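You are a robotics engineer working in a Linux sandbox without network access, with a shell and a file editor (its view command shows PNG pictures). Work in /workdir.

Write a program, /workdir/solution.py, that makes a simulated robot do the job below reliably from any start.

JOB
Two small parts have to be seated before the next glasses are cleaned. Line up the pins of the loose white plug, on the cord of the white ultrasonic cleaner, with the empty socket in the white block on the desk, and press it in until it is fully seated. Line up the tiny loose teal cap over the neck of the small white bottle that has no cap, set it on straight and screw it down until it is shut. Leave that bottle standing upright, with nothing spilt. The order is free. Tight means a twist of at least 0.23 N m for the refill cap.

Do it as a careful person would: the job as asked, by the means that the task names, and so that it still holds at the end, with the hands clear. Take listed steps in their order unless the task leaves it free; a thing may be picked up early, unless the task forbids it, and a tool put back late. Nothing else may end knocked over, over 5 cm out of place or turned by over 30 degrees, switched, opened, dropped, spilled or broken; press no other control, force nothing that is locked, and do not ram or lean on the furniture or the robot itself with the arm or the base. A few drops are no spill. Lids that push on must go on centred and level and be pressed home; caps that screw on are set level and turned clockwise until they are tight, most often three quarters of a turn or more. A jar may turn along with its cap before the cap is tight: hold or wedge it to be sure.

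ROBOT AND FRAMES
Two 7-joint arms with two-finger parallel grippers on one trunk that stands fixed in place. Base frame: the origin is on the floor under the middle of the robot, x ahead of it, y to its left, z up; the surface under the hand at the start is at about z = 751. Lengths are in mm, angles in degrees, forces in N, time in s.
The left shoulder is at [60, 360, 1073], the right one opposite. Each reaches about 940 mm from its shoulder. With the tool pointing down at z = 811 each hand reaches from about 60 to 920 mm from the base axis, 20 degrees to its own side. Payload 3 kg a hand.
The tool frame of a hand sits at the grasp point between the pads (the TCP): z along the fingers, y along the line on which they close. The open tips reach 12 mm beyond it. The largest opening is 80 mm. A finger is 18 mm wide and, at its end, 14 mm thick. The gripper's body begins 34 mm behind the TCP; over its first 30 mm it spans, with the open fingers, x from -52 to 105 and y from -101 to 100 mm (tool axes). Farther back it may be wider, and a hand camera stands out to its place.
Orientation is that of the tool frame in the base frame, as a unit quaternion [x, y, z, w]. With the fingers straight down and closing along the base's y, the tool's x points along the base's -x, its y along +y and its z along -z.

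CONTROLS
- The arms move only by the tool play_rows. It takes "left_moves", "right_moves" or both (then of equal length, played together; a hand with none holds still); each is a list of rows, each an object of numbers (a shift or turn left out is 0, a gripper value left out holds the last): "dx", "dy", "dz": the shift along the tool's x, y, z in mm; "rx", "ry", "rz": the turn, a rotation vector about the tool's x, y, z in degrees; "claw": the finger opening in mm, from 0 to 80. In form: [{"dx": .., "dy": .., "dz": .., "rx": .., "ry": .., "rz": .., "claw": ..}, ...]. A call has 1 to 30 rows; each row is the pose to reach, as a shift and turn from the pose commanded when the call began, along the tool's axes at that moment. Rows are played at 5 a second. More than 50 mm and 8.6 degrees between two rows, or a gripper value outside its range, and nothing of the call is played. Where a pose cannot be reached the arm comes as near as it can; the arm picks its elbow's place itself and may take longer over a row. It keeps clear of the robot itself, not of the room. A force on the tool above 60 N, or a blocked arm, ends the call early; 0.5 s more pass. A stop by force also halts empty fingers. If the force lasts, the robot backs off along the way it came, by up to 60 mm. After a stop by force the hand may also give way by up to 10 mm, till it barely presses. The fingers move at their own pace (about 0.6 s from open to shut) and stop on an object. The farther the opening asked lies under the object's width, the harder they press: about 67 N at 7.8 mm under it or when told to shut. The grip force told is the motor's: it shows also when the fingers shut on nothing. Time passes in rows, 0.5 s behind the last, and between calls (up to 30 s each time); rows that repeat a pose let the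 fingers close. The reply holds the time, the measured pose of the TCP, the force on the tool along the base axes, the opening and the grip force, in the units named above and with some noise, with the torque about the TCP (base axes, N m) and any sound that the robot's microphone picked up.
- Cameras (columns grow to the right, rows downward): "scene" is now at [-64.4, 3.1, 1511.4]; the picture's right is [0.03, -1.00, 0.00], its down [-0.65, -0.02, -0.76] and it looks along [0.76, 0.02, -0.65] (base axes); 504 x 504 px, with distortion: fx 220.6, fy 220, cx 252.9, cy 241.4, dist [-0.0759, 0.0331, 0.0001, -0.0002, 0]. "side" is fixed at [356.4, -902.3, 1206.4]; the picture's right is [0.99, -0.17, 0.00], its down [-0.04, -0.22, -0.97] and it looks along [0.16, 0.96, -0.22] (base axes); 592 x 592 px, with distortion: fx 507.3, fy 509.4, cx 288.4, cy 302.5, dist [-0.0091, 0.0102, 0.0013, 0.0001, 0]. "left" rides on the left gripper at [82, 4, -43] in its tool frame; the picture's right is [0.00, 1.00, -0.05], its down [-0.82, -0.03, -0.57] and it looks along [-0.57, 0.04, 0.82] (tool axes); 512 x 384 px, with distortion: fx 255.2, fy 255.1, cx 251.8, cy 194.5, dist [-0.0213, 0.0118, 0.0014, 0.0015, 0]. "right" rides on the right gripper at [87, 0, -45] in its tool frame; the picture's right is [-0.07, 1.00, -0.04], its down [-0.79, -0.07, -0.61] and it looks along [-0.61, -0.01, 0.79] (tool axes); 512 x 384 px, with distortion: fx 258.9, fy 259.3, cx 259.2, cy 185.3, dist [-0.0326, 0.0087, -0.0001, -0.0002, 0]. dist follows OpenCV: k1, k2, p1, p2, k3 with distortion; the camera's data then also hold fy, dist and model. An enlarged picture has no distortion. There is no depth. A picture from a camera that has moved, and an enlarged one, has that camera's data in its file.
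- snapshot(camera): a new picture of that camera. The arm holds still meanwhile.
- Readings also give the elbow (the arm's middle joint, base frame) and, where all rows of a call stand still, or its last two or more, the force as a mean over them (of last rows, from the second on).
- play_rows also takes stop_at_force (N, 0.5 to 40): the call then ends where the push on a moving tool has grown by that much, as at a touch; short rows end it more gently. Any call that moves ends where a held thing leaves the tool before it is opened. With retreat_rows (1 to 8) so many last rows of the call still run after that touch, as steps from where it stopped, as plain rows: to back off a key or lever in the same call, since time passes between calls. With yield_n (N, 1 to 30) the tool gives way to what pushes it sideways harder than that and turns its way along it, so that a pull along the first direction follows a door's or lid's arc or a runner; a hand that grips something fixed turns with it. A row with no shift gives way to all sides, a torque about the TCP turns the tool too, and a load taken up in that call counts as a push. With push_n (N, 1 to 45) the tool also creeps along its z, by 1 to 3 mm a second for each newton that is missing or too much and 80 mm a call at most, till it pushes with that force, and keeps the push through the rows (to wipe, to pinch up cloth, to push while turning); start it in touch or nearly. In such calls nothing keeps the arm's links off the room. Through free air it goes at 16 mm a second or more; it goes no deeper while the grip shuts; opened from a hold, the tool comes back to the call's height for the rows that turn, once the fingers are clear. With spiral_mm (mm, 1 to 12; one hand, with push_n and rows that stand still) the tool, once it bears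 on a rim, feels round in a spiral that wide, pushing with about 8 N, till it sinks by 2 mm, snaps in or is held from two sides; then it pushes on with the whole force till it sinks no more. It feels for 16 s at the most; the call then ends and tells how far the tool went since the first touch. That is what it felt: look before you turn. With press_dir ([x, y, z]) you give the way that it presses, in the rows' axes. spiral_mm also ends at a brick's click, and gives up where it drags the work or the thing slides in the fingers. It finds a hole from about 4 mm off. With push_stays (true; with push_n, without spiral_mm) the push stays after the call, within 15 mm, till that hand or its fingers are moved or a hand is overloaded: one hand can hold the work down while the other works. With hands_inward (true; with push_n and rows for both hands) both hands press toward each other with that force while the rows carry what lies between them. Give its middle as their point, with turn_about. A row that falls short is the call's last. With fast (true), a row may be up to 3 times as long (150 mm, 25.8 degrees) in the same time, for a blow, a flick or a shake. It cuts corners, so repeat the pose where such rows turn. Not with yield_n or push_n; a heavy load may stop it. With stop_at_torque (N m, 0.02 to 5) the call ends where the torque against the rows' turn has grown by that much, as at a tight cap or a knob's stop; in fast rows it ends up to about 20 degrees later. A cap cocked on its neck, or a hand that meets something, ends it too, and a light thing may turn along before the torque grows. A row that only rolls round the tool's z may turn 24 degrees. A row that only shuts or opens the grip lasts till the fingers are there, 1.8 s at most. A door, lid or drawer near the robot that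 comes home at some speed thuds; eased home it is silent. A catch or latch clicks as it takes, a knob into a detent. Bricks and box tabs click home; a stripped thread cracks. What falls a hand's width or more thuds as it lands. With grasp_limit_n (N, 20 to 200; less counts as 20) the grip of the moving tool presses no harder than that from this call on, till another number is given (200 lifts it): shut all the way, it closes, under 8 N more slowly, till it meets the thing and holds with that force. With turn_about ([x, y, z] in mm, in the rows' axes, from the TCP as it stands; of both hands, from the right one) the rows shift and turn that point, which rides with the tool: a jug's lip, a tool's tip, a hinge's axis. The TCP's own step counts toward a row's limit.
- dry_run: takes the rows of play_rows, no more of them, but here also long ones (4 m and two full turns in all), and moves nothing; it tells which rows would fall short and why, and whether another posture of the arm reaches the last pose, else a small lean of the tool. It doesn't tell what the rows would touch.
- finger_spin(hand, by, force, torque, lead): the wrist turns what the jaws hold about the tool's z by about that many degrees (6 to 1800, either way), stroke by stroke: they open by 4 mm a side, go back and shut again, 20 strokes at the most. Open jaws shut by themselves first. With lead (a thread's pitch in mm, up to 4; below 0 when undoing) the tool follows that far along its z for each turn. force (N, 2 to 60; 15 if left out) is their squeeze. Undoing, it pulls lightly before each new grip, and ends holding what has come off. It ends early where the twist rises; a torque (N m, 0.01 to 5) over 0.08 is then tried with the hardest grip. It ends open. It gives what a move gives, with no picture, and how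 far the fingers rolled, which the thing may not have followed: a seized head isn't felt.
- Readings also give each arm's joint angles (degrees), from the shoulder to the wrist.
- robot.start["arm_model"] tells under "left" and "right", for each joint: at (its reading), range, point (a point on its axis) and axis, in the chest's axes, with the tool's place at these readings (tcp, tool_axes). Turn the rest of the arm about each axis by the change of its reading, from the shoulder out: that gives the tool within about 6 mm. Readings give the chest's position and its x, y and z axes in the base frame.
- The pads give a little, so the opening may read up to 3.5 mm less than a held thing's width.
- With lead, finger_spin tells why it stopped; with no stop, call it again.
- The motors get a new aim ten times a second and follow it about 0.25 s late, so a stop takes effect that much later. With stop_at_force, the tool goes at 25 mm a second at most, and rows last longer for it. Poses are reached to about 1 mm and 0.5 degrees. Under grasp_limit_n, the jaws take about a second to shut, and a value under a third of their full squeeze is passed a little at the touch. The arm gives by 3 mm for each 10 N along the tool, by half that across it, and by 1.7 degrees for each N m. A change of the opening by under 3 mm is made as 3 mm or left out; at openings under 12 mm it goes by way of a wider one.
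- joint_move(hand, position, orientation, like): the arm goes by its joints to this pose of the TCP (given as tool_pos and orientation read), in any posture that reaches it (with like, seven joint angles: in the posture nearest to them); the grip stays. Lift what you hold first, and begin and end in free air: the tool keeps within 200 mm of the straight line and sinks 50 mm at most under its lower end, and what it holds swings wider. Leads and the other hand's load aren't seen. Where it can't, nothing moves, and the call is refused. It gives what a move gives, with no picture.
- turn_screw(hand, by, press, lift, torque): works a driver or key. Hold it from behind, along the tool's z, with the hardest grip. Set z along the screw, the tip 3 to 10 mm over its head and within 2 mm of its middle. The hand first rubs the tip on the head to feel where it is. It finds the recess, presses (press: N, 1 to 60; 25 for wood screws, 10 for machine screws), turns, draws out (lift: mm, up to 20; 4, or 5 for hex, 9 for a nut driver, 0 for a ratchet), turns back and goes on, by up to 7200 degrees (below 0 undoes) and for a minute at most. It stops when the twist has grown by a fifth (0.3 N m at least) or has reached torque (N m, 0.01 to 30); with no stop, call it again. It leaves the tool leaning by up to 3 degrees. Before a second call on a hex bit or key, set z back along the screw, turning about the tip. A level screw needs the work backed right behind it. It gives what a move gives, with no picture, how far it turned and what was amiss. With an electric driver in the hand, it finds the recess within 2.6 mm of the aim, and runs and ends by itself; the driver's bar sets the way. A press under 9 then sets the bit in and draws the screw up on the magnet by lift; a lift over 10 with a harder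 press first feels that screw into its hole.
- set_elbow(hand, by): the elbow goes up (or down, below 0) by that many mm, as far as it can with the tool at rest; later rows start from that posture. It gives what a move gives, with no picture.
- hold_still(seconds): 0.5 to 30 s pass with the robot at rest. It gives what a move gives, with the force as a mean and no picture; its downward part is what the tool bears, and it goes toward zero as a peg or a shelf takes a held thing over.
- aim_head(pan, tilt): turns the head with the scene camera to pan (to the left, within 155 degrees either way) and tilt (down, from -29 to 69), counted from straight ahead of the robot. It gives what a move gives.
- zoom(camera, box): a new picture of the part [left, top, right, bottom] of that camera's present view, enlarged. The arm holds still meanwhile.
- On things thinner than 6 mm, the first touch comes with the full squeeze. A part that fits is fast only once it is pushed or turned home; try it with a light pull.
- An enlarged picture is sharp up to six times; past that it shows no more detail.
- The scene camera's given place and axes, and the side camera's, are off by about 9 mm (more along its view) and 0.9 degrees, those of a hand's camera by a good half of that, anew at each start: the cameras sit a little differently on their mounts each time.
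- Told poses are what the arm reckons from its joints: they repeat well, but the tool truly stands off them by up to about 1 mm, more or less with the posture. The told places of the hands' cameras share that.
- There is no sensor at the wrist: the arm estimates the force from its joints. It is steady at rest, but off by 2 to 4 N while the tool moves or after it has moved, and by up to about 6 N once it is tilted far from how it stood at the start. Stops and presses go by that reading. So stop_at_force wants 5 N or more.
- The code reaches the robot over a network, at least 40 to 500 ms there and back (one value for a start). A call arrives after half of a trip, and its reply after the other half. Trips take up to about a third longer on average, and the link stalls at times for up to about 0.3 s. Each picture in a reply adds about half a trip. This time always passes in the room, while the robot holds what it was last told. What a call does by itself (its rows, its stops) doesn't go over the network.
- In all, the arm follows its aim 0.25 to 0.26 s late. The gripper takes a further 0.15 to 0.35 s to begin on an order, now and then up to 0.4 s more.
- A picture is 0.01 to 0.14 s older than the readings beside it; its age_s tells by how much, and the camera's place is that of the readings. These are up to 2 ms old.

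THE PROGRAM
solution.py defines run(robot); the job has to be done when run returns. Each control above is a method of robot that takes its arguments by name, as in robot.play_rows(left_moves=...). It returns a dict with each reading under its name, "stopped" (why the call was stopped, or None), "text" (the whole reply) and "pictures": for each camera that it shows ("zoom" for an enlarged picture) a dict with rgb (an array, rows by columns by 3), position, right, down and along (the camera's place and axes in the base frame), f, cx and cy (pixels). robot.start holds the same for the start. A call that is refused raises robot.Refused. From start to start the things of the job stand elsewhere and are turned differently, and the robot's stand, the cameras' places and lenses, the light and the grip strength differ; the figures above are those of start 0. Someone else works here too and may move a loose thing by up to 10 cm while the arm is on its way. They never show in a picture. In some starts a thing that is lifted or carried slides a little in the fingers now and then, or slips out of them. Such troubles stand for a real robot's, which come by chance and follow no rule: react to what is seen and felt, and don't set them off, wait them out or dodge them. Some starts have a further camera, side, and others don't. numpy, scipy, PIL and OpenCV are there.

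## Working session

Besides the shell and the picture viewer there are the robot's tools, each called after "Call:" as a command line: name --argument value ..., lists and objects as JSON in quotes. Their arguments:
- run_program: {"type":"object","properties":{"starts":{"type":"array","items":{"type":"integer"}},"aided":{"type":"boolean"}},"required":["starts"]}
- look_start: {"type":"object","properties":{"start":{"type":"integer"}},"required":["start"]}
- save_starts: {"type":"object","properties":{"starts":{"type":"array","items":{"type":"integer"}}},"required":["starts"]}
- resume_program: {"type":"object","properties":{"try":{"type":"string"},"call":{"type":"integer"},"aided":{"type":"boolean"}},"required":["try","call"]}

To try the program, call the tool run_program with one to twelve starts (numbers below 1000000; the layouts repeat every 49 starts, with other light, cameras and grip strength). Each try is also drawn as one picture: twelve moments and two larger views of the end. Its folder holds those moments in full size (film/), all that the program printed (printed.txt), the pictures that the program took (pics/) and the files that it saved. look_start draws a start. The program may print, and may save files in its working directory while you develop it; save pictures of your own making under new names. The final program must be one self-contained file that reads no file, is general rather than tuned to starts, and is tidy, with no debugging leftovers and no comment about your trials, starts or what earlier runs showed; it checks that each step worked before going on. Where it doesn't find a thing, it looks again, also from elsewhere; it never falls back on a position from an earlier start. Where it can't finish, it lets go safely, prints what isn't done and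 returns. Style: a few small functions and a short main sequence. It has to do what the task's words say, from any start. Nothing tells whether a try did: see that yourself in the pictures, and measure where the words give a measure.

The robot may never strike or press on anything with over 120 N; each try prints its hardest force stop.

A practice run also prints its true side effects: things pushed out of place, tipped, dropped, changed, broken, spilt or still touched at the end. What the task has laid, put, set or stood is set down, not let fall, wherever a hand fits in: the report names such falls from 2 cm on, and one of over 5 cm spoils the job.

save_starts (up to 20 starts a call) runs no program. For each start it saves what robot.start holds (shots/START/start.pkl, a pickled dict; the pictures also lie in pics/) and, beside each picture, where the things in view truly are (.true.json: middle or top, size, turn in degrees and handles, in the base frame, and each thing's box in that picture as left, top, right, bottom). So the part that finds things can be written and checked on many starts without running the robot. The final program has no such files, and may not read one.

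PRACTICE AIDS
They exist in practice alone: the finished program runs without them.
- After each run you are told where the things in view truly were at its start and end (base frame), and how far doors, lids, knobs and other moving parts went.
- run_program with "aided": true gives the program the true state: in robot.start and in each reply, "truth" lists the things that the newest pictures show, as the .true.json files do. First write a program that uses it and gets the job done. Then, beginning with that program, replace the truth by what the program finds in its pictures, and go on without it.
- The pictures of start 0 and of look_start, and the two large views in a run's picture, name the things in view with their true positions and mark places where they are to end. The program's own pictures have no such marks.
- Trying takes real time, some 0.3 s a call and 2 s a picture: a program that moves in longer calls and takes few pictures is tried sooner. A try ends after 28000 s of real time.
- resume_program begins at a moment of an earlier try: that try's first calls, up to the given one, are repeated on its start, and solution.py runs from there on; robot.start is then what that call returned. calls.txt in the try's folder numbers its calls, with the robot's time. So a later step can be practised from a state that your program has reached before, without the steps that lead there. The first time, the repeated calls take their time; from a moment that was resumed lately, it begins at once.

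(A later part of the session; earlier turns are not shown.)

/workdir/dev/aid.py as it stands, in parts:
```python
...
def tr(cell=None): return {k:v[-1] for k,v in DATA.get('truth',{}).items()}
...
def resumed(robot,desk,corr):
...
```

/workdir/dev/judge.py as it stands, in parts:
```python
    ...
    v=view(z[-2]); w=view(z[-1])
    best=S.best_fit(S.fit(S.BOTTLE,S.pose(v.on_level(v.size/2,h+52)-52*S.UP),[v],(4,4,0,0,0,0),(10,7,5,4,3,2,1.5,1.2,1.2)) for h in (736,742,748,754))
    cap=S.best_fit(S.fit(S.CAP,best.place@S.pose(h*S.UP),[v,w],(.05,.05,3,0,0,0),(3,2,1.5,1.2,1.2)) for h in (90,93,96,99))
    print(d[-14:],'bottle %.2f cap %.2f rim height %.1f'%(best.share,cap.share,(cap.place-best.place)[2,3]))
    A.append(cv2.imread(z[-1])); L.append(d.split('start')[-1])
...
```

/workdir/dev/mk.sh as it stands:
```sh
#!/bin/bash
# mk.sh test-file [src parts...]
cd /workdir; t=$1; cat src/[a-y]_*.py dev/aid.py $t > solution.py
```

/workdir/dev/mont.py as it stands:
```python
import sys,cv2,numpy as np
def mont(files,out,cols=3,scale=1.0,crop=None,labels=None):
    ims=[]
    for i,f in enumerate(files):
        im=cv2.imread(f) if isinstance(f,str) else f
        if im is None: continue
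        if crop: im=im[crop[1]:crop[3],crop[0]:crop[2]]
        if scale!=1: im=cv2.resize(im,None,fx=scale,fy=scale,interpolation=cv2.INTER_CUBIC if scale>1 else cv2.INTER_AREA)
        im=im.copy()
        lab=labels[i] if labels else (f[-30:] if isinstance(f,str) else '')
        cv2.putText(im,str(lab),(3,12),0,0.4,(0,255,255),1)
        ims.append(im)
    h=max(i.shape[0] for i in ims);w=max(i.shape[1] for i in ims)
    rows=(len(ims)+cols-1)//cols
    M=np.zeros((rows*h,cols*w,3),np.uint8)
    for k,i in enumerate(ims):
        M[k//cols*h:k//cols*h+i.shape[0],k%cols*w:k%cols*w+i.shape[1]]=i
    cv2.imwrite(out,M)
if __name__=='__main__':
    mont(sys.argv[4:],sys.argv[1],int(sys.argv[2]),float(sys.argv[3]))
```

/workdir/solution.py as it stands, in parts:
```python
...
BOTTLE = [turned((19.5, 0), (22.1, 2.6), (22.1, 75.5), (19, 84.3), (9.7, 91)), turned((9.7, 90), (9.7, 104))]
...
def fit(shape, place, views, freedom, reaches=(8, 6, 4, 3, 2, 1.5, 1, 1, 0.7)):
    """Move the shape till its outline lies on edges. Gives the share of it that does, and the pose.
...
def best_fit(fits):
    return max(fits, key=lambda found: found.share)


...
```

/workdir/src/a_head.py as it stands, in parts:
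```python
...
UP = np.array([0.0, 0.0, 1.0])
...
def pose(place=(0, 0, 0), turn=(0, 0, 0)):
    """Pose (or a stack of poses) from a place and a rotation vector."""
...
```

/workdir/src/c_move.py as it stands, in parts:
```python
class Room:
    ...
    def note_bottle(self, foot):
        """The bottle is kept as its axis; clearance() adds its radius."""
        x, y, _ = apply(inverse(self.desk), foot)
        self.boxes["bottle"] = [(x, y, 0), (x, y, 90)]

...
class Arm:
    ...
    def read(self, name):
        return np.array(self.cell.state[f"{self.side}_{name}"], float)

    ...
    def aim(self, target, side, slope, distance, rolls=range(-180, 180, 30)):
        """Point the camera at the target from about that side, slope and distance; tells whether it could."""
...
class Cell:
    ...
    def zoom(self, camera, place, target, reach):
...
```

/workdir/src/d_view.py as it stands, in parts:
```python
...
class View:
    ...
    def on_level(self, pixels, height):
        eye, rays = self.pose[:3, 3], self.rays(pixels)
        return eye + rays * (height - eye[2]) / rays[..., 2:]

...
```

Call:
run_program --starts '[27425,28526,29627,30728,31829,32930,34031,35132,36233,37334,38435,39536]'

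```text
start 27425: the program ran to its end; ended at 604 s after 412 calls; force stops 0; side effects: none; picture: runs/105_start27425/film.png
truly, at the start (base frame, mm): ultrasonic cleaner plug middle [808.0, 4.0, 775.0], turned 139.0 degrees; socket middle [827.0, -176.0, 832.0], turned -88.0 degrees; refill bottle middle [385.0, 151.0, 804.0], turned -31.0 degrees; cleaner start button middle [569.0, 150.0, 836.0], slid to -0.0 (shut 0.0, open 2.0); cleaner lid middle [629.0, 212.0, 845.0], turned to -0.0 degrees (shut 0.0, open 98.0); keyboard middle [810.0, 148.0, 1041.0], turned -86.0 degrees; ultrasonic cleaner middle [618.0, 212.0, 794.0], turned -88.0 degrees; refill cap middle [542.0, 505.0, 853.0], turned -132.0 degrees
truly, at the end (base frame, mm): ultrasonic cleaner plug middle [814.0, -177.0, 832.0], turned -88.0 degrees; socket middle [827.0, -176.0, 832.0], turned -88.0 degrees; refill bottle middle [385.0, 153.0, 804.0], turned -31.0 degrees; refill cap middle [542.0, 505.0, 853.0], turned -132.0 degrees; measuring jug middle [386.0, 530.0, 824.0], turned -147.0 degrees; empty refill bottle middle [542.0, 505.0, 805.0], turned -132.0 degrees
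truly, parts that move: cleaner start button slides from 0 (shut) to 2 (open) mm: -0 at the start, -0 to -0 on the way, -0 at the end; cleaner lid turns from 0 (shut) to 98 (open) degrees: -0 at the start, -0 to -0 on the way, -0 at the end; reading glasses left temple turns from 84 (shut) to 0 (open) degrees: 0 at the start, 0 to 1.7 on the way, 1.7 at the end; reading glasses right temple turns from 88 (shut) to 0 (open) degrees: 0 at the start, 0 to 0 on the way, 0 at the end; monitor screen turns from 0 (shut) to 15 (open) degrees: -0 at the start, -0 to -0 on the way, -0 at the end; computer power button slides from 0 (shut) to 2 (open) mm: -0 at the start, -0 to -0 on the way, -0 at the end; top pedestal drawer slides from 0 (shut) to 455 (open) mm: 0 at the start, 0 to 0 on the way, 0 at the end; desk lamp switch slides from 0 (shut) to 2 (open) mm: -0 at the start, -0 to -0 on the way, -0 at the end

start 28526: the program ran to its end; ended at 780 s after 545 calls; force stops 0; side effects: none; picture: runs/105_start28526/film.png
truly, at the start (base frame, mm): ultrasonic cleaner plug middle [876.0, 87.0, 772.0], turned 46.0 degrees; socket middle [922.0, -52.0, 832.0], turned -83.0 degrees; refill bottle middle [575.0, 62.0, 804.0], turned -82.0 degrees; cleaner start button middle [636.0, 251.0, 836.0], slid to -0.0 (shut 0.0, open 2.0); cleaner lid middle [690.0, 318.0, 845.0], turned to -0.0 degrees (shut 0.0, open 98.0); ultrasonic cleaner middle [679.0, 316.0, 794.0], turned -83.0 degrees; keyboard middle [876.0, 270.0, 1042.0], turned -81.0 degrees; refill cap middle [528.0, 9.0, 759.0], turned -68.0 degrees
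truly, at the end (base frame, mm): ultrasonic cleaner plug middle [908.0, -54.0, 832.0], turned -83.0 degrees; socket middle [922.0, -52.0, 832.0], turned -83.0 degrees; refill bottle middle [576.0, 63.0, 804.0], turned -89.0 degrees; refill cap middle [578.0, 603.0, 852.0], turned -123.0 degrees; measuring jug middle [429.0, 674.0, 824.0], turned -83.0 degrees
truly, parts that move: cleaner start button slides from 0 (shut) to 2 (open) mm: -0 at the start, -0 to -0 on the way, -0 at the end; cleaner lid turns from 0 (shut) to 98 (open) degrees: -0 at the start, -0 to -0 on the way, -0 at the end; reading glasses left temple turns from 84 (shut) to 0 (open) degrees: 0 at the start, 0 to 0 on the way, 0 at the end; reading glasses right temple turns from 88 (shut) to 0 (open) degrees: 0 at the start, 0 to 0 on the way, 0 at the end; desk lamp switch slides from 0 (shut) to 2 (open) mm: -0 at the start, -0 to -0 on the way, -0 at the end; computer power button slides from 0 (shut) to 2 (open) mm: -0 at the start, -0 to -0 on the way, -0 at the end; monitor screen turns from 0 (shut) to 15 (open) degrees: -0 at the start, -0 to -0 on the way, -0 at the end; top pedestal drawer slides from 0 (shut) to 455 (open) mm: 0 at the start, 0 to 0 on the way, 0 at the end
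shut_bottle, try 1: what the hand carried slipped out or got caught

start 29627: the program ran to its end; ended at 505 s after 381 calls; force stops 0; side effects: none; picture: runs/105_start29627/film.png
truly, at the start (base frame, mm): ultrasonic cleaner plug middle [768.0, 48.0, 776.0], turned 127.0 degrees; socket middle [916.0, -162.0, 835.0], turned -88.0 degrees; refill bottle middle [424.0, -127.0, 807.0], turned 127.0 degrees; keyboard middle [898.0, 162.0, 1044.0], turned -86.0 degrees; cleaner lid middle [716.0, 226.0, 848.0], turned to -0.0 degrees (shut 0.0, open 98.0); cleaner start button middle [657.0, 164.0, 839.0], slid to -0.0 (shut 0.0, open 2.0); ultrasonic cleaner middle [705.0, 226.0, 797.0], turned -88.0 degrees; reading glasses middle [859.0, 132.0, 777.0], turned -80.0 degrees; ultrasonic cleaner cord middle [798.0, 42.0, 772.0]; refill cap middle [651.0, 522.0, 856.0], turned -79.0 degrees; refill cap middle [535.0, -46.0, 762.0], turned -98.0 degrees; reading glasses right temple middle [928.0, 205.0, 776.0], turned to 0.0 degrees (shut 88.0, open 0.0); lens brush middle [797.0, 416.0, 763.0], turned -38.0 degrees
truly, at the end (base frame, mm): ultrasonic cleaner plug middle [902.0, -163.0, 835.0], turned -88.0 degrees; socket middle [916.0, -162.0, 835.0], turned -88.0 degrees; refill bottle middle [425.0, -126.0, 807.0], turned 130.0 degrees; measuring jug middle [501.0, 625.0, 827.0], turned -86.0 degrees; refill cap middle [651.0, 522.0, 856.0], turned -79.0 degrees
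truly, parts that move: cleaner lid turns from 0 (shut) to 98 (open) degrees: -0 at the start, -0 to -0 on the way, -0 at the end; cleaner start button slides from 0 (shut) to 2 (open) mm: -0 at the start, -0 to -0 on the way, -0 at the end; reading glasses right temple turns from 88 (shut) to 0 (open) degrees: 0 at the start, 0 to 0 on the way, 0 at the end; reading glasses left temple turns from 84 (shut) to 0 (open) degrees: 0 at the start, 0 to 0 on the way, 0 at the end; desk lamp switch slides from 0 (shut) to 2 (open) mm: -0 at the start, -0 to -0 on the way, -0 at the end; computer power button slides from 0 (shut) to 2 (open) mm: -0 at the start, -0 to -0 on the way, -0 at the end; top pedestal drawer slides from 0 (shut) to 455 (open) mm: 0 at the start, 0 to 0 on the way, 0 at the end; middle pedestal drawer slides from 0 (shut) to 455 (open) mm: 0 at the start, 0 to 0 on the way, 0 at the end

start 30728: the program ran to its end; ended at 543 s after 375 calls; force stops 0; side effects: none; picture: runs/105_start30728/film.png
truly, at the start (base frame, mm): ultrasonic cleaner plug middle [762.0, -23.0, 778.0], turned 63.0 degrees; socket middle [973.0, -184.0, 836.0], turned -90.0 degrees; refill bottle middle [446.0, -19.0, 808.0], turned -167.0 degrees; cleaner start button middle [726.0, 151.0, 840.0], slid to -0.0 (shut 0.0, open 2.0); cleaner lid middle [787.0, 211.0, 849.0], turned to -0.0 degrees (shut 0.0, open 98.0); ultrasonic cleaner middle [776.0, 211.0, 798.0], turned -90.0 degrees; keyboard middle [966.0, 141.0, 1044.0], turned -88.0 degrees; refill cap middle [600.0, -67.0, 763.0], turned -52.0 degrees
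truly, at the end (base frame, mm): ultrasonic cleaner plug middle [960.0, -184.0, 836.0], turned -90.0 degrees; socket middle [973.0, -184.0, 836.0], turned -90.0 degrees; refill bottle middle [448.0, -15.0, 808.0], turned -170.0 degrees; measuring jug middle [522.0, 613.0, 828.0], turned -49.0 degrees
truly, parts that move: cleaner start button slides from 0 (shut) to 2 (open) mm: -0 at the start, -0 to -0 on the way, -0 at the end; cleaner lid turns from 0 (shut) to 98 (open) degrees: -0 at the start, -0 to -0 on the way, -0 at the end; reading glasses left temple turns from 84 (shut) to 0 (open) degrees: 0 at the start, 0 to 0 on the way, 0 at the end; desk lamp switch slides from 0 (shut) to 2 (open) mm: -0 at the start, -0 to -0 on the way, -0 at the end; reading glasses right temple turns from 88 (shut) to 0 (open) degrees: 0 at the start, 0 to 0 on the way, 0 at the end; top pedestal drawer slides from 0 (shut) to 455 (open) mm: 0 at the start, 0 to 0 on the way, 0 at the end; middle pedestal drawer slides from 0 (shut) to 455 (open) mm: 0 at the start, 0 to 0 on the way, 0 at the end

start 31829: the program ran to its end; ended at 628 s after 430 calls; force stops 0; side effects: none; picture: runs/105_start31829/film.png
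truly, at the start (base frame, mm): ultrasonic cleaner plug middle [786.0, 75.0, 760.0], turned -25.0 degrees; socket middle [921.0, -96.0, 819.0], turned -87.0 degrees; refill bottle middle [417.0, -42.0, 791.0], turned 52.0 degrees; cleaner start button middle [659.0, 227.0, 823.0], slid to -0.0 (shut 0.0, open 2.0); cleaner lid middle [717.0, 290.0, 832.0], turned to -0.0 degrees (shut 0.0, open 98.0); keyboard middle [912.0, 216.0, 1028.0], turned -92.0 degrees; ultrasonic cleaner middle [706.0, 289.0, 781.0], turned -87.0 degrees; refill cap middle [631.0, 584.0, 840.0], turned -100.0 degrees
truly, at the end (base frame, mm): ultrasonic cleaner plug middle [908.0, -96.0, 819.0], turned -89.0 degrees; socket middle [921.0, -96.0, 819.0], turned -87.0 degrees; refill bottle middle [417.0, -39.0, 791.0], turned 53.0 degrees; refill cap middle [631.0, 584.0, 840.0], turned -100.0 degrees; measuring jug middle [483.0, 665.0, 811.0], turned -87.0 degrees
truly, parts that move: cleaner start button slides from 0 (shut) to 2 (open) mm: -0 at the start, -0 to -0 on the way, -0 at the end; cleaner lid turns from 0 (shut) to 98 (open) degrees: -0 at the start, -0 to -0 on the way, -0 at the end; reading glasses left temple turns from 84 (shut) to 0 (open) degrees: 0 at the start, 0 to 0 on the way, 0 at the end; desk lamp switch slides from 0 (shut) to 2 (open) mm: -0 at the start, -0 to -0 on the way, -0 at the end; reading glasses right temple turns from 88 (shut) to 0 (open) degrees: 0 at the start, 0 to 0 on the way, 0 at the end; computer power button slides from 0 (shut) to 2 (open) mm: -0 at the start, -0 to -0 on the way, -0 at the end; top pedestal drawer slides from 0 (shut) to 455 (open) mm: 0 at the start, 0 to 0 on the way, 0 at the end; monitor screen turns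 from 0 (shut) to 15 (open) degrees: -0 at the start, -0 to -0 on the way, -0 at the end

start 32930: the program ran to its end; ended at 765 s after 475 calls; force stops 0; side effects: none; picture: runs/105_start32930/film.png
truly, at the start (base frame, mm): ultrasonic cleaner plug middle [809.0, -41.0, 762.0], turned -54.0 degrees; socket middle [806.0, -154.0, 821.0], turned -88.0 degrees; refill bottle middle [455.0, 114.0, 793.0], turned 151.0 degrees; keyboard middle [791.0, 160.0, 1031.0], turned -85.0 degrees; cleaner lid middle [608.0, 236.0, 834.0], turned to -0.0 degrees (shut 0.0, open 98.0); cleaner start button middle [549.0, 174.0, 825.0], slid to -0.0 (shut 0.0, open 2.0); ultrasonic cleaner middle [597.0, 236.0, 783.0], turned -88.0 degrees; refill cap middle [534.0, 543.0, 842.0], turned -76.0 degrees; ultrasonic cleaner cord middle [667.0, -14.0, 755.0]; monitor screen middle [894.0, 565.0, 1248.0], turned to -0.0 degrees (shut 0.0, open 15.0)
truly, at the end (base frame, mm): ultrasonic cleaner plug middle [792.0, -154.0, 821.0], turned -87.0 degrees; socket middle [806.0, -154.0, 821.0], turned -88.0 degrees; refill bottle middle [455.0, 115.0, 793.0], turned 150.0 degrees; refill cap middle [534.0, 543.0, 842.0], turned -76.0 degrees; measuring jug middle [381.0, 615.0, 813.0], turned -88.0 degrees; empty refill bottle middle [534.0, 543.0, 794.0], turned -76.0 degrees
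truly, parts that move: cleaner lid turns from 0 (shut) to 98 (open) degrees: -0 at the start, -0 to -0 on the way, -0 at the end; cleaner start button slides from 0 (shut) to 2 (open) mm: -0 at the start, -0 to -0 on the way, -0 at the end; monitor screen turns from 0 (shut) to 15 (open) degrees: -0 at the start, -0 to -0 on the way, -0 at the end; reading glasses left temple turns from 84 (shut) to 0 (open) degrees: 0 at the start, 0 to 0 on the way, 0 at the end; reading glasses right temple turns from 88 (shut) to 0 (open) degrees: 0 at the start, 0 to 0 on the way, 0 at the end; desk lamp switch slides from 0 (shut) to 2 (open) mm: -0 at the start, -0 to -0 on the way, -0 at the end; top pedestal drawer slides from 0 (shut) to 455 (open) mm: 0 at the start, 0 to 0 on the way, 0 at the end; middle pedestal drawer slides from 0 (shut) to 455 (open) mm: 0 at the start, 0 to 0 on the way, 0 at the end

start 34031: the program ran to its end; ended at 605 s after 435 calls; force stops 0; side effects: none; picture: runs/105_start34031/film.png
truly, at the start (base frame, mm): ultrasonic cleaner plug middle [732.0, 24.0, 774.0], turned 14.0 degrees; socket middle [938.0, -104.0, 831.0], turned -89.0 degrees; refill bottle middle [540.0, 94.0, 803.0], turned -149.0 degrees; cleaner start button middle [683.0, 226.0, 835.0], slid to -0.0 (shut 0.0, open 2.0); cleaner lid middle [743.0, 287.0, 844.0], turned to -0.0 degrees (shut 0.0, open 98.0); keyboard middle [924.0, 221.0, 1040.0], turned -87.0 degrees; ultrasonic cleaner middle [732.0, 287.0, 794.0], turned -89.0 degrees
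truly, at the end (base frame, mm): ultrasonic cleaner plug middle [925.0, -104.0, 831.0], turned -89.0 degrees; socket middle [938.0, -104.0, 831.0], turned -89.0 degrees; refill bottle middle [543.0, 100.0, 803.0], turned -151.0 degrees; measuring jug middle [461.0, 658.0, 824.0], turned -127.0 degrees
truly, parts that move: cleaner start button slides from 0 (shut) to 2 (open) mm: -0 at the start, -0 to -0 on the way, -0 at the end; cleaner lid turns from 0 (shut) to 98 (open) degrees: -0 at the start, -0 to -0 on the way, -0 at the end; reading glasses left temple turns from 84 (shut) to 0 (open) degrees: 0 at the start, 0 to 0 on the way, 0 at the end; desk lamp switch slides from 0 (shut) to 2 (open) mm: -0 at the start, -0 to -0 on the way, -0 at the end; reading glasses right temple turns from 88 (shut) to 0 (open) degrees: 0 at the start, 0 to 0 on the way, 0 at the end; top pedestal drawer slides from 0 (shut) to 455 (open) mm: 0 at the start, 0 to 0 on the way, 0 at the end; middle pedestal drawer slides from 0 (shut) to 455 (open) mm: 0 at the start, 0 to 0 on the way, 0 at the end

start 35132: the program ran to its end; ended at 570 s after 424 calls; force stops 0; side effects: none; picture: runs/105_start35132/film.png
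truly, at the start (base frame, mm): ultrasonic cleaner plug middle [703.0, 67.0, 771.0], turned 85.0 degrees; socket middle [958.0, -91.0, 828.0], turned -86.0 degrees; refill bottle middle [603.0, 181.0, 800.0], turned -45.0 degrees; refill cap middle [560.0, 3.0, 755.0], turned -104.0 degrees; cleaner start button middle [685.0, 224.0, 832.0], slid to -0.0 (shut 0.0, open 2.0); cleaner lid middle [741.0, 288.0, 841.0], turned to -0.0 degrees (shut 0.0, open 98.0); ultrasonic cleaner cord middle [765.0, 65.0, 775.0]
truly, at the end (base frame, mm): ultrasonic cleaner plug middle [944.0, -92.0, 828.0], turned -86.0 degrees; socket middle [958.0, -91.0, 828.0], turned -86.0 degrees; refill bottle middle [604.0, 180.0, 800.0], turned -45.0 degrees; measuring jug middle [496.0, 656.0, 820.0], turned -86.0 degrees; refill cap middle [642.0, 577.0, 849.0], turned -44.0 degrees
truly, parts that move: cleaner start button slides from 0 (shut) to 2 (open) mm: -0 at the start, -0 to -0 on the way, -0 at the end; cleaner lid turns from 0 (shut) to 98 (open) degrees: -0 at the start, -0 to -0 on the way, -0 at the end; reading glasses left temple turns from 84 (shut) to 0 (open) degrees: 0 at the start, 0 to 0 on the way, 0 at the end; desk lamp switch slides from 0 (shut) to 2 (open) mm: -0 at the start, -0 to -0 on the way, -0 at the end; reading glasses right temple turns from 88 (shut) to 0 (open) degrees: 0 at the start, 0 to 0 on the way, 0 at the end; top pedestal drawer slides from 0 (shut) to 455 (open) mm: 0 at the start, 0 to 0 on the way, 0 at the end; middle pedestal drawer slides from 0 (shut) to 455 (open) mm: 0 at the start, 0 to 0 on the way, 0 at the end

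start 36233: the program ran to its end; ended at 708 s after 430 calls; force stops 0; side effects: none; picture: runs/105_start36233/film.png
truly, at the start (base frame, mm): ultrasonic cleaner plug middle [603.0, 30.0, 775.0], turned 157.0 degrees; socket middle [775.0, -187.0, 834.0], turned -95.0 degrees; refill bottle middle [328.0, 119.0, 806.0], turned -169.0 degrees; cleaner start button middle [558.0, 169.0, 838.0], slid to -0.0 (shut 0.0, open 2.0); cleaner lid middle [625.0, 223.0, 847.0], turned to -0.0 degrees (shut 0.0, open 98.0); ultrasonic cleaner middle [614.0, 224.0, 796.0], turned -95.0 degrees; keyboard middle [817.0, 144.0, 1042.0], turned -96.0 degrees; refill cap middle [572.0, 523.0, 855.0], turned -88.0 degrees; ultrasonic cleaner cord middle [664.0, 58.0, 784.0]; refill cap middle [394.0, -47.0, 761.0], turned -119.0 degrees; reading glasses middle [749.0, 112.0, 778.0], turned -87.0 degrees; empty refill bottle middle [572.0, 523.0, 807.0], turned -88.0 degrees; lens brush middle [677.0, 451.0, 762.0], turned -16.0 degrees
truly, at the end (base frame, mm): ultrasonic cleaner plug middle [762.0, -186.0, 834.0], turned -95.0 degrees; socket middle [775.0, -187.0, 834.0], turned -95.0 degrees; refill bottle middle [329.0, 122.0, 806.0], turned -169.0 degrees; refill cap middle [572.0, 523.0, 855.0], turned -88.0 degrees; measuring jug middle [482.0, 679.0, 826.0], turned -44.0 degrees; empty refill bottle middle [572.0, 523.0, 807.0], turned -88.0 degrees
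truly, parts that move: cleaner start button slides from 0 (shut) to 2 (open) mm: -0 at the start, -0 to -0 on the way, -0 at the end; cleaner lid turns from 0 (shut) to 98 (open) degrees: -0 at the start, -0 to -0 on the way, -0 at the end; reading glasses left temple turns from 84 (shut) to 0 (open) degrees: 0 at the start, 0 to 0 on the way, 0 at the end; desk lamp switch slides from 0 (shut) to 2 (open) mm: -0 at the start, -0 to -0 on the way, -0 at the end; reading glasses right temple turns from 88 (shut) to 0 (open) degrees: 0 at the start, 0 to 0 on the way, 0 at the end; computer power button slides from 0 (shut) to 2 (open) mm: -0 at the start, -0 to -0 on the way, -0 at the end; monitor screen turns from 0 (shut) to 15 (open) degrees: -0 at the start, -0 to -0 on the way, -0 at the end; top pedestal drawer slides from 0 (shut) to 455 (open) mm: 0 at the start, 0 to 0 on the way, 0 at the end

start 37334: the program ran to its end; ended at 878 s after 495 calls; force stops 0; side effects: none; picture: runs/105_start37334/film.png
truly, at the start (base frame, mm): ultrasonic cleaner plug middle [833.0, -96.0, 760.0], turned 72.0 degrees; socket middle [829.0, -242.0, 819.0], turned -87.0 degrees; refill bottle middle [404.0, 141.0, 791.0], turned 60.0 degrees; keyboard middle [813.0, 52.0, 1028.0], turned -86.0 degrees; monitor power button middle [900.0, 261.0, 1114.0], slid to -0.0 (shut 0.0, open 2.0); cleaner lid middle [625.0, 143.0, 832.0], turned to -0.0 degrees (shut 0.0, open 98.0); cleaner start button middle [566.0, 81.0, 823.0], slid to -0.0 (shut 0.0, open 2.0); ultrasonic cleaner middle [614.0, 143.0, 781.0], turned -87.0 degrees; monitor screen middle [905.0, 478.0, 1246.0], turned to -0.0 degrees (shut 0.0, open 15.0); computer mouse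 middle [972.0, -103.0, 1035.0], turned -102.0 degrees; reading glasses middle [760.0, 50.0, 764.0], turned -79.0 degrees; video cable middle [1068.0, 238.0, 1016.0]; monitor middle [943.0, 480.0, 1108.0], turned -87.0 degrees; reading glasses right temple middle [838.0, 134.0, 763.0], turned to 0.0 degrees (shut 88.0, open 0.0)
truly, at the end (base frame, mm): ultrasonic cleaner plug middle [815.0, -243.0, 819.0], turned -88.0 degrees; socket middle [829.0, -242.0, 819.0], turned -87.0 degrees; refill bottle middle [406.0, 143.0, 791.0], turned 62.0 degrees; refill cap middle [543.0, 453.0, 840.0], turned -33.0 degrees; measuring jug middle [391.0, 518.0, 811.0], turned -87.0 degrees; empty refill bottle middle [543.0, 453.0, 792.0], turned -33.0 degrees
truly, parts that move: monitor power button slides from 0 (shut) to 2 (open) mm: -0 at the start, -0 to -0 on the way, -0 at the end; cleaner lid turns from 0 (shut) to 98 (open) degrees: -0 at the start, -0 to -0 on the way, -0 at the end; cleaner start button slides from 0 (shut) to 2 (open) mm: -0 at the start, -0 to -0 on the way, -0 at the end; monitor screen turns from 0 (shut) to 15 (open) degrees: -0 at the start, -0 to -0 on the way, -0 at the end; reading glasses right temple turns from 88 (shut) to 0 (open) degrees: 0 at the start, 0 to 0 on the way, 0 at the end; reading glasses left temple turns from 84 (shut) to 0 (open) degrees: 0 at the start, 0 to 0 on the way, 0 at the end; desk lamp switch slides from 0 (shut) to 2 (open) mm: -0 at the start, -0 to -0 on the way, -0 at the end; top pedestal drawer slides from 0 (shut) to 455 (open) mm: 0 at the start, 0 to 0 on the way, 0 at the end
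plug_in, try 1: the plug has turned in the fingers

start 38435: the program ran to its end; ended at 599 s after 391 calls; force stops 0; side effects: none; picture: runs/105_start38435/film.png
truly, at the start (base frame, mm): ultrasonic cleaner plug middle [755.0, -76.0, 775.0], turned 128.0 degrees; socket middle [824.0, -189.0, 834.0], turned -89.0 degrees; refill bottle middle [401.0, 144.0, 806.0], turned -42.0 degrees; keyboard middle [819.0, 152.0, 1044.0], turned -93.0 degrees; cleaner start button middle [570.0, 141.0, 838.0], slid to -0.0 (shut 0.0, open 2.0); cleaner lid middle [630.0, 203.0, 848.0], turned to -0.0 degrees (shut 0.0, open 98.0); refill cap middle [448.0, -85.0, 762.0], turned -57.0 degrees; ultrasonic cleaner cord middle [723.0, -31.0, 762.0]; ultrasonic cleaner middle [619.0, 202.0, 797.0], turned -89.0 degrees
truly, at the end (base frame, mm): ultrasonic cleaner plug middle [811.0, -189.0, 834.0], turned -89.0 degrees; socket middle [824.0, -189.0, 834.0], turned -89.0 degrees; refill bottle middle [401.0, 146.0, 806.0], turned -43.0 degrees; refill cap middle [562.0, 490.0, 855.0], turned -35.0 degrees; measuring jug middle [407.0, 584.0, 827.0], turned -89.0 degrees; empty refill bottle middle [562.0, 490.0, 808.0], turned -35.0 degrees
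truly, parts that move: cleaner start button slides from 0 (shut) to 2 (open) mm: -0 at the start, -0 to -0 on the way, -0 at the end; cleaner lid turns from 0 (shut) to 98 (open) degrees: -0 at the start, -0 to -0 on the way, -0 at the end; reading glasses left temple turns from 84 (shut) to 0 (open) degrees: 0 at the start, 0 to 0 on the way, 0 at the end; reading glasses right temple turns from 88 (shut) to 0 (open) degrees: 0 at the start, 0 to 0 on the way, 0 at the end; desk lamp switch slides from 0 (shut) to 2 (open) mm: -0 at the start, -0 to -0 on the way, -0 at the end; monitor screen turns from 0 (shut) to 15 (open) degrees: -0 at the start, -0 to -0 on the way, -0 at the end; computer power button slides from 0 (shut) to 2 (open) mm: -0 at the start, -0 to -0 on the way, -0 at the end; top pedestal drawer slides from 0 (shut) to 455 (open) mm: 0 at the start, 0 to 0 on the way, 0 at the end

start 39536: the program ran to its end; ended at 623 s after 372 calls; force stops 0; side effects: none; picture: runs/105_start39536/film.png
truly, at the start (base frame, mm): ultrasonic cleaner plug middle [767.0, -6.0, 778.0], turned 16.0 degrees; socket middle [904.0, -199.0, 836.0], turned -93.0 degrees; refill bottle middle [540.0, 263.0, 807.0], turned 150.0 degrees; ultrasonic cleaner cord middle [747.0, -35.0, 772.0]; refill cap middle [538.0, -59.0, 763.0], turned -90.0 degrees; cleaner start button middle [673.0, 148.0, 839.0], slid to -0.0 (shut 0.0, open 2.0); cleaner lid middle [737.0, 205.0, 849.0], turned to -0.0 degrees (shut 0.0, open 98.0); keyboard middle [940.0, 142.0, 1045.0], turned -96.0 degrees
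truly, at the end (base frame, mm): ultrasonic cleaner plug middle [890.0, -198.0, 835.0], turned -93.0 degrees; socket middle [904.0, -199.0, 836.0], turned -93.0 degrees; refill bottle middle [540.0, 261.0, 807.0], turned 150.0 degrees; refill cap middle [540.0, 261.0, 855.0], turned 90.0 degrees; measuring jug middle [543.0, 638.0, 828.0], turned -78.0 degrees; refill cap middle [681.0, 500.0, 856.0], turned -142.0 degrees
truly, parts that move: cleaner start button slides from 0 (shut) to 2 (open) mm: -0 at the start, -0 to -0 on the way, -0 at the end; cleaner lid turns from 0 (shut) to 98 (open) degrees: -0 at the start, -0 to -0 on the way, -0 at the end; reading glasses left temple turns from 84 (shut) to 0 (open) degrees: 0 at the start, 0 to 0 on the way, 0 at the end; desk lamp switch slides from 0 (shut) to 2 (open) mm: -0 at the start, -0 to -0 on the way, -0 at the end; reading glasses right temple turns from 88 (shut) to 0 (open) degrees: 0 at the start, 0 to 0 on the way, 0 at the end; computer power button slides from 0 (shut) to 2 (open) mm: -0 at the start, -0 to -0 on the way, -0 at the end; top pedestal drawer slides from 0 (shut) to 455 (open) mm: 0 at the start, 0 to 0 on the way, 0 at the end; middle pedestal drawer slides from 0 (shut) to 455 (open) mm: 0 at the start, 0 to 0 on the way, 0 at the end
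```

```bash
cd /workdir && python - <<'EOF'
s=open('dev/judge.py').read()
s=s.replace("S.pose(v.on_level(v.size/2,h+52)-52*S.UP),[v],(4,4,0,0,0,0),(10,7,5,4,3,2,1.5,1.2,1.2)) for h in (736,742,748,754))",
"S.pose(v.on_level(v.size/2,h+52)+(a,b,-52)),[v],(6,6,0,0,0,0),(14,10,7,5,4,3,2,1.5,1.2,1.2)) for h in (736,742,748,754) for a in (-20,0,20) for b in (-15,0,15))")
open('dev/judge.py','w').write(s)
EOF
python dev/judge.py 101 | awk '{print $1,$3,$5,$8}' | paste - - -; python dev/judge.py 105
```

```text
101_start14213 0.61 0.62 97.3	101_start15314 0.86 0.99 92.4	101_start16415 0.86 0.99 92.5
101_start17516 0.86 0.99 91.1	101_start18617 0.86 0.99 92.4	101_start19718 0.86 0.98 90.8
101_start20819 0.87 0.99 91.9	101_start21920 0.87 0.99 90.6	101_start23021 0.86 0.99 91.4
101_start24122 0.85 0.99 90.9	101_start25223 0.84 0.99 90.4	101_start26324 0.86 0.99 91.1
105_start27425 bottle 0.86 cap 0.99 rim height 91.4
105_start28526 bottle 0.83 cap 0.99 rim height 91.2
105_start29627 bottle 0.86 cap 0.99 rim height 93.3
105_start30728 bottle 0.85 cap 0.86 rim height 93.3
105_start31829 bottle 0.69 cap 0.91 rim height 86.6
105_start32930 bottle 0.77 cap 0.99 rim height 90.1
105_start34031 bottle 0.86 cap 0.99 rim height 91.2
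105_start35132 bottle 0.76 cap 0.55 rim height 92.7
105_start36233 bottle 0.83 cap 0.99 rim height 93.1
105_start37334 bottle 0.73 cap 0.79 rim height 91.0
105_start38435 bottle 0.85 cap 0.98 rim height 91.0
105_start39536 bottle 0.86 cap 0.99 rim height 92.6
```

```bash
cd /workdir && cmp solution.py good_105.py && python - <<'EOF'
s=open('dev/judge.py').read()
a=s.index("    best=S.best_fit"); b=s.index("    print(d[-14:]")
s=s[:a]+'''    best=S.best_fit(S.fit(S.BOTTLE[:1],S.pose(v.on_level(v.size/2,h+52)+(a,b,-52)),[v],(6,6,3,0,0,0),(10,7,5,4,3,2,1.5,1.2,1.2,1,1,1,1)) for h in (720,735,750,765,780) for a in (-20,0,20) for b in (-15,0,15))
    cap=S.best_fit(S.fit(S.CAP,best.place@S.pose(h*S.UP),[v,w],(.05,.05,3,0,0,0),(3,2,1.5,1.2,1.2)) for h in (87,90,93,96,99))
'''+s[b:]
open('dev/judge.py','w').write(s)
EOF
python dev/judge.py 101 | awk '{print $1,$3,$5,$8}' | paste - - -; python dev/judge.py 105
```

```text
101_start14213 0.89 0.99 90.5	101_start15314 0.89 0.99 92.1	101_start16415 0.87 0.99 91.7
101_start17516 0.89 0.99 91.3	101_start18617 0.89 0.99 91.5	101_start19718 0.89 0.98 90.8
101_start20819 0.88 0.99 92.3	101_start21920 0.89 0.99 91.5	101_start23021 0.90 0.99 91.3
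101_start24122 0.88 0.99 91.9	101_start25223 0.88 0.99 90.9	101_start26324 0.88 0.99 91.3
105_start27425 bottle 0.88 cap 0.99 rim height 92.3
105_start28526 bottle 0.86 cap 0.99 rim height 91.1
105_start29627 bottle 0.89 cap 0.99 rim height 91.8
105_start30728 bottle 0.86 cap 0.83 rim height 93.4
105_start31829 bottle 0.88 cap 0.99 rim height 90.4
105_start32930 bottle 0.87 cap 0.99 rim height 91.6
105_start34031 bottle 0.89 cap 0.99 rim height 91.3
105_start35132 bottle 0.81 cap 0.65 rim height 91.9
105_start36233 bottle 0.87 cap 0.99 rim height 91.4
105_start37334 bottle 0.87 cap 0.99 rim height 92.4
105_start38435 bottle 0.87 cap 0.99 rim height 90.8
105_start39536 bottle 0.90 cap 0.99 rim height 91.9
```

View /tmp/m.png

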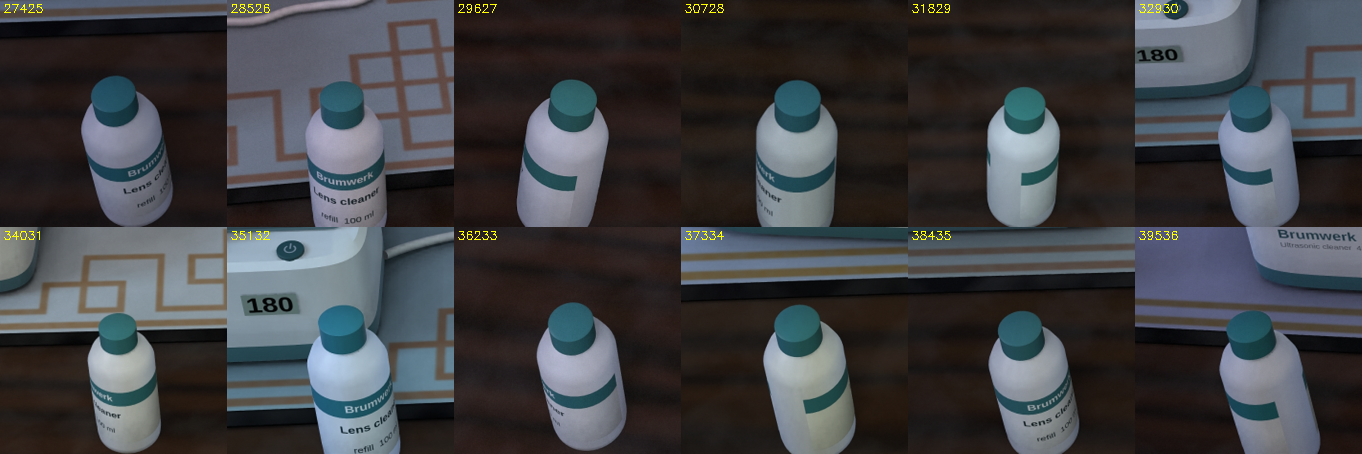

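View /tmp/n.png

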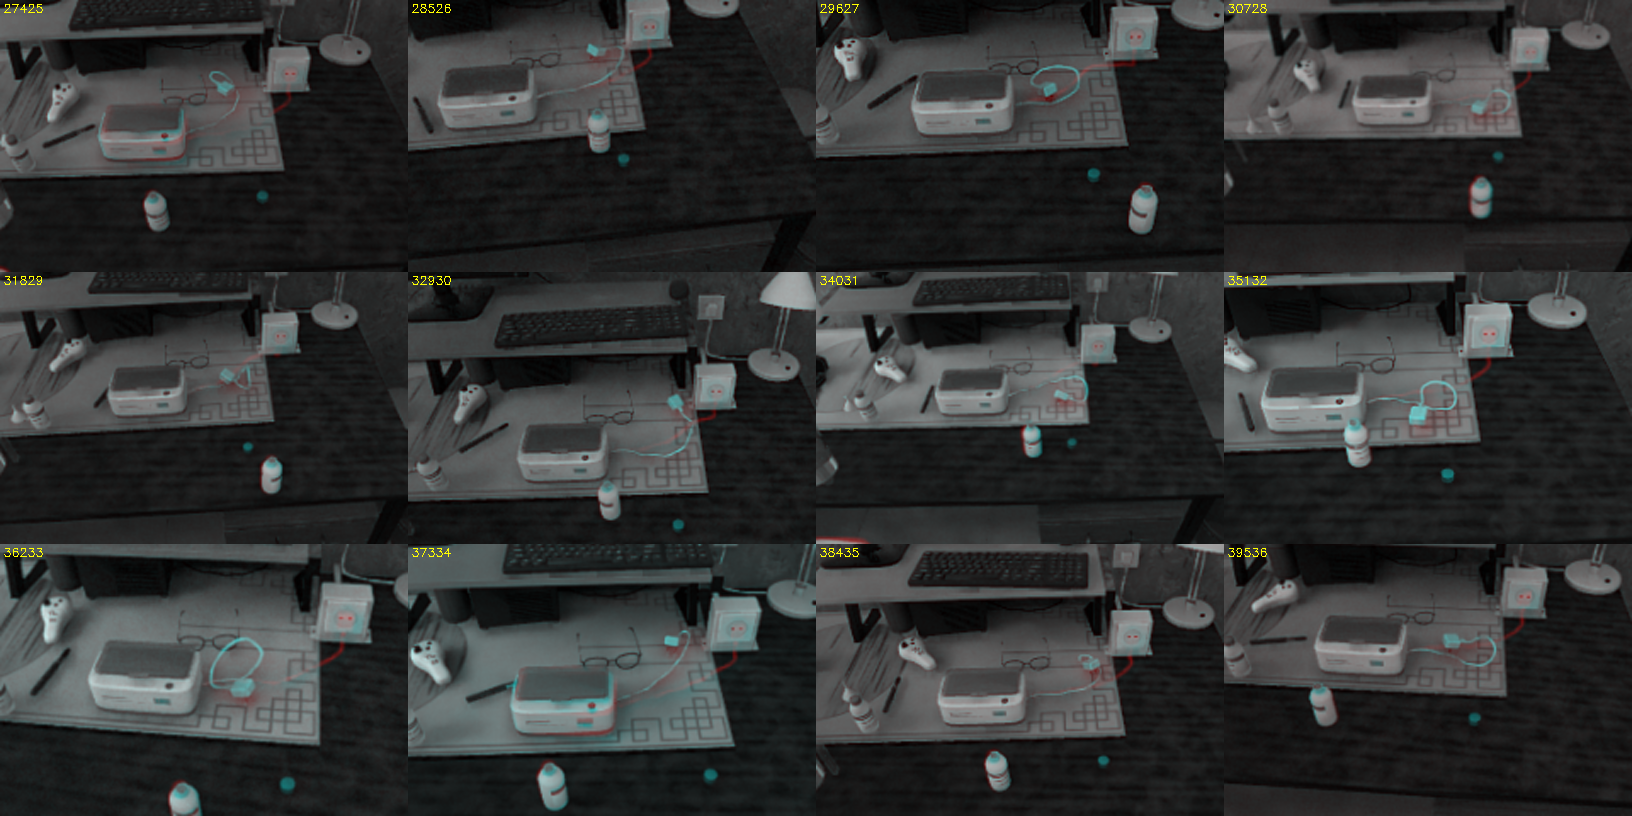

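```bash
cd /workdir && tail -2 runs/105_start30728/calls.txt runs/105_start35132/calls.txt 2>/dev/null || (tail -n 2 runs/105_start30728/calls.txt; tail -n 2 runs/105_start35132/calls.txt); cat > solution.py <<'EOF'
def run(robot):
    o = robot.zoom(camera="scene", box=[170, 210, 310, 350])
    for t in o["truth"]:
        if t["name"] in ("refill cap", "refill bottle"):
            print(t["name"], t["centre"], t["yaw"], t["tilt"])
EOF
```

```text
374 542.9 s zoom
375 543.1 s zoom
423 570.2 s zoom
424 570.3 s zoom
```

Call:
resume_program --try "105_start30728" --call 375 --aided true

```text
start 30728: the program ran to its end; ended at 543 s after 1 calls; force stops 0; side effects: none; picture: runs/106_start30728/film.png
truly, at the start (base frame, mm): ultrasonic cleaner plug middle [762.0, -23.0, 778.0], turned 63.0 degrees; socket middle [973.0, -184.0, 836.0], turned -90.0 degrees; refill bottle middle [446.0, -19.0, 808.0], turned -167.0 degrees; cleaner start button middle [726.0, 151.0, 840.0], slid to -0.0 (shut 0.0, open 2.0); cleaner lid middle [787.0, 211.0, 849.0], turned to -0.0 degrees (shut 0.0, open 98.0); ultrasonic cleaner middle [776.0, 211.0, 798.0], turned -90.0 degrees; keyboard middle [966.0, 141.0, 1044.0], turned -88.0 degrees; refill cap middle [600.0, -67.0, 763.0], turned -52.0 degrees
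truly, at the end (base frame, mm): ultrasonic cleaner plug middle [960.0, -184.0, 836.0], turned -90.0 degrees; socket middle [973.0, -184.0, 836.0], turned -90.0 degrees; refill bottle middle [448.0, -15.0, 808.0], turned -170.0 degrees; measuring jug middle [522.0, 613.0, 828.0], turned -49.0 degrees
truly, parts that move: cleaner start button slides from 0 (shut) to 2 (open) mm: -0 at the start, -0 to -0 on the way, -0 at the end; cleaner lid turns from 0 (shut) to 98 (open) degrees: -0 at the start, -0 to -0 on the way, -0 at the end; reading glasses left temple turns from 84 (shut) to 0 (open) degrees: 0 at the start, 0 to 0 on the way, 0 at the end; desk lamp switch slides from 0 (shut) to 2 (open) mm: -0 at the start, -0 to -0 on the way, -0 at the end; reading glasses right temple turns from 88 (shut) to 0 (open) degrees: 0 at the start, 0 to 0 on the way, 0 at the end; top pedestal drawer slides from 0 (shut) to 455 (open) mm: 0 at the start, 0 to 0 on the way, 0 at the end; middle pedestal drawer slides from 0 (shut) to 455 (open) mm: 0 at the start, 0 to 0 on the way, 0 at the end
refill bottle [448.0, -15.0, 808.0] -170.0 0
```

Call:
resume_program --try "105_start35132" --call 424 --aided true

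```text
start 35132: the program ran to its end; ended at 570 s after 1 calls; force stops 0; side effects: none; picture: runs/107_start35132/film.png
truly, at the start (base frame, mm): ultrasonic cleaner plug middle [703.0, 67.0, 771.0], turned 85.0 degrees; socket middle [958.0, -91.0, 828.0], turned -86.0 degrees; refill bottle middle [603.0, 181.0, 800.0], turned -45.0 degrees; refill cap middle [560.0, 3.0, 755.0], turned -104.0 degrees; cleaner start button middle [685.0, 224.0, 832.0], slid to -0.0 (shut 0.0, open 2.0); cleaner lid middle [741.0, 288.0, 841.0], turned to -0.0 degrees (shut 0.0, open 98.0); ultrasonic cleaner cord middle [765.0, 65.0, 775.0]
truly, at the end (base frame, mm): ultrasonic cleaner plug middle [944.0, -92.0, 828.0], turned -86.0 degrees; socket middle [958.0, -91.0, 828.0], turned -86.0 degrees; refill bottle middle [604.0, 180.0, 800.0], turned -45.0 degrees; measuring jug middle [496.0, 656.0, 820.0], turned -86.0 degrees; refill cap middle [642.0, 577.0, 849.0], turned -44.0 degrees
truly, parts that move: cleaner start button slides from 0 (shut) to 2 (open) mm: -0 at the start, -0 to -0 on the way, -0 at the end; cleaner lid turns from 0 (shut) to 98 (open) degrees: -0 at the start, -0 to -0 on the way, -0 at the end; reading glasses left temple turns from 84 (shut) to 0 (open) degrees: 0 at the start, 0 to 0 on the way, 0 at the end; desk lamp switch slides from 0 (shut) to 2 (open) mm: -0 at the start, -0 to -0 on the way, -0 at the end; reading glasses right temple turns from 88 (shut) to 0 (open) degrees: 0 at the start, 0 to 0 on the way, 0 at the end; top pedestal drawer slides from 0 (shut) to 455 (open) mm: 0 at the start, 0 to 0 on the way, 0 at the end; middle pedestal drawer slides from 0 (shut) to 455 (open) mm: 0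 at the start, 0 to 0 on the way, 0 at the end
refill bottle [604.0, 180.0, 800.0] -45.0 0
refill cap [642.0, 577.0, 849.0] -44.0 0
```

```bash
cd /workdir && cp good_105.py solution.py && wc -l solution.py
```

```text
1596 solution.py
```

```bash
cd /workdir && cat > solution.py <<'EOF'
import numpy as np
def run(robot):
    o = robot.snapshot(camera="scene"); p = o["pictures"]["scene"]
    b = [t for t in o["truth"] if t["name"] == "refill bottle"][0]
    d = np.add(b["centre"], (0, 0, 40)) - p["position"]
    u, v = p["cx"] + p["f"] * (d @ p["right"]) / (d @ p["along"]), p["cy"] + p["f"] * (d @ p["down"]) / (d @ p["along"])
    o = robot.zoom(camera="scene", box=[int(u - 16), int(v - 16), int(u + 16), int(v + 16)])
    for t in o["truth"]:
        if t["name"] in ("refill cap", "refill bottle"):
            print(t["name"], t["centre"], t["yaw"], t["tilt"])
EOF
cp solution.py dev/capcheck.py
```

```text
(no output)
```

Call:
resume_program --try "105_start30728" --call 375 --aided true

```text
start 30728: the program ran to its end; ended at 544 s after 2 calls; force stops 0; side effects: none; picture: runs/108_start30728/film.png
truly, at the start (base frame, mm): ultrasonic cleaner plug middle [762.0, -23.0, 778.0], turned 63.0 degrees; socket middle [973.0, -184.0, 836.0], turned -90.0 degrees; refill bottle middle [446.0, -19.0, 808.0], turned -167.0 degrees; cleaner start button middle [726.0, 151.0, 840.0], slid to -0.0 (shut 0.0, open 2.0); cleaner lid middle [787.0, 211.0, 849.0], turned to -0.0 degrees (shut 0.0, open 98.0); ultrasonic cleaner middle [776.0, 211.0, 798.0], turned -90.0 degrees; keyboard middle [966.0, 141.0, 1044.0], turned -88.0 degrees; refill cap middle [600.0, -67.0, 763.0], turned -52.0 degrees
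truly, at the end (base frame, mm): ultrasonic cleaner plug middle [960.0, -184.0, 836.0], turned -90.0 degrees; socket middle [973.0, -184.0, 836.0], turned -90.0 degrees; refill bottle middle [448.0, -15.0, 808.0], turned -170.0 degrees; measuring jug middle [522.0, 613.0, 828.0], turned -49.0 degrees
truly, parts that move: cleaner start button slides from 0 (shut) to 2 (open) mm: -0 at the start, -0 to -0 on the way, -0 at the end; cleaner lid turns from 0 (shut) to 98 (open) degrees: -0 at the start, -0 to -0 on the way, -0 at the end
refill bottle [448.0, -15.0, 808.0] -170.0 0
```

Call:
resume_program --try "105_start35132" --call 424 --aided true

```text
start 35132: the program ran to its end; ended at 571 s after 2 calls; force stops 0; side effects: none; picture: runs/109_start35132/film.png
truly, at the start (base frame, mm): ultrasonic cleaner plug middle [703.0, 67.0, 771.0], turned 85.0 degrees; socket middle [958.0, -91.0, 828.0], turned -86.0 degrees; refill bottle middle [603.0, 181.0, 800.0], turned -45.0 degrees; refill cap middle [560.0, 3.0, 755.0], turned -104.0 degrees; cleaner start button middle [685.0, 224.0, 832.0], slid to -0.0 (shut 0.0, open 2.0); cleaner lid middle [741.0, 288.0, 841.0], turned to -0.0 degrees (shut 0.0, open 98.0); ultrasonic cleaner cord middle [765.0, 65.0, 775.0]
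truly, at the end (base frame, mm): ultrasonic cleaner plug middle [944.0, -92.0, 828.0], turned -86.0 degrees; socket middle [958.0, -91.0, 828.0], turned -86.0 degrees; refill bottle middle [604.0, 180.0, 800.0], turned -45.0 degrees; measuring jug middle [496.0, 656.0, 820.0], turned -86.0 degrees; refill cap middle [642.0, 577.0, 849.0], turned -44.0 degrees
truly, parts that move: cleaner start button slides from 0 (shut) to 2 (open) mm: -0 at the start, -0 to -0 on the way, -0 at the end; cleaner lid turns from 0 (shut) to 98 (open) degrees: -0 at the start, -0 to -0 on the way, -0 at the end
refill bottle [604.0, 180.0, 800.0] -45.0 0
refill cap [642.0, 577.0, 849.0] -44.0 0
```

```bash
cd /workdir && cp good_105.py solution.py && wc -l solution.py
```

```text
1596 solution.py
```

```bash
cd /workdir && cat > dev/capcheck.py <<'EOF'
def run(robot):
    cell=resumed(robot,np.eye(4),{k:np.eye(4) for k in ('scene','left','right')})
    T=tr(); S=T['socket']; b=np.array(T['refill bottle']['centre'])
    cell.room.desk=pose(S['centre'],(0,0,S['yaw']+90))@pose((-11,0,-80)); cell.room.note_bottle(b)
    cell.right.aim(b+45*UP,235,35,200)
    o=robot.snapshot(camera='right')
    for t in o['truth']:
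        if t['name'] in ('refill cap','refill bottle'): print(t['name'],t['centre'],t['yaw'],t['tilt'])
EOF
dev/mk.sh dev/capcheck.py
```

```text
(no output)
```

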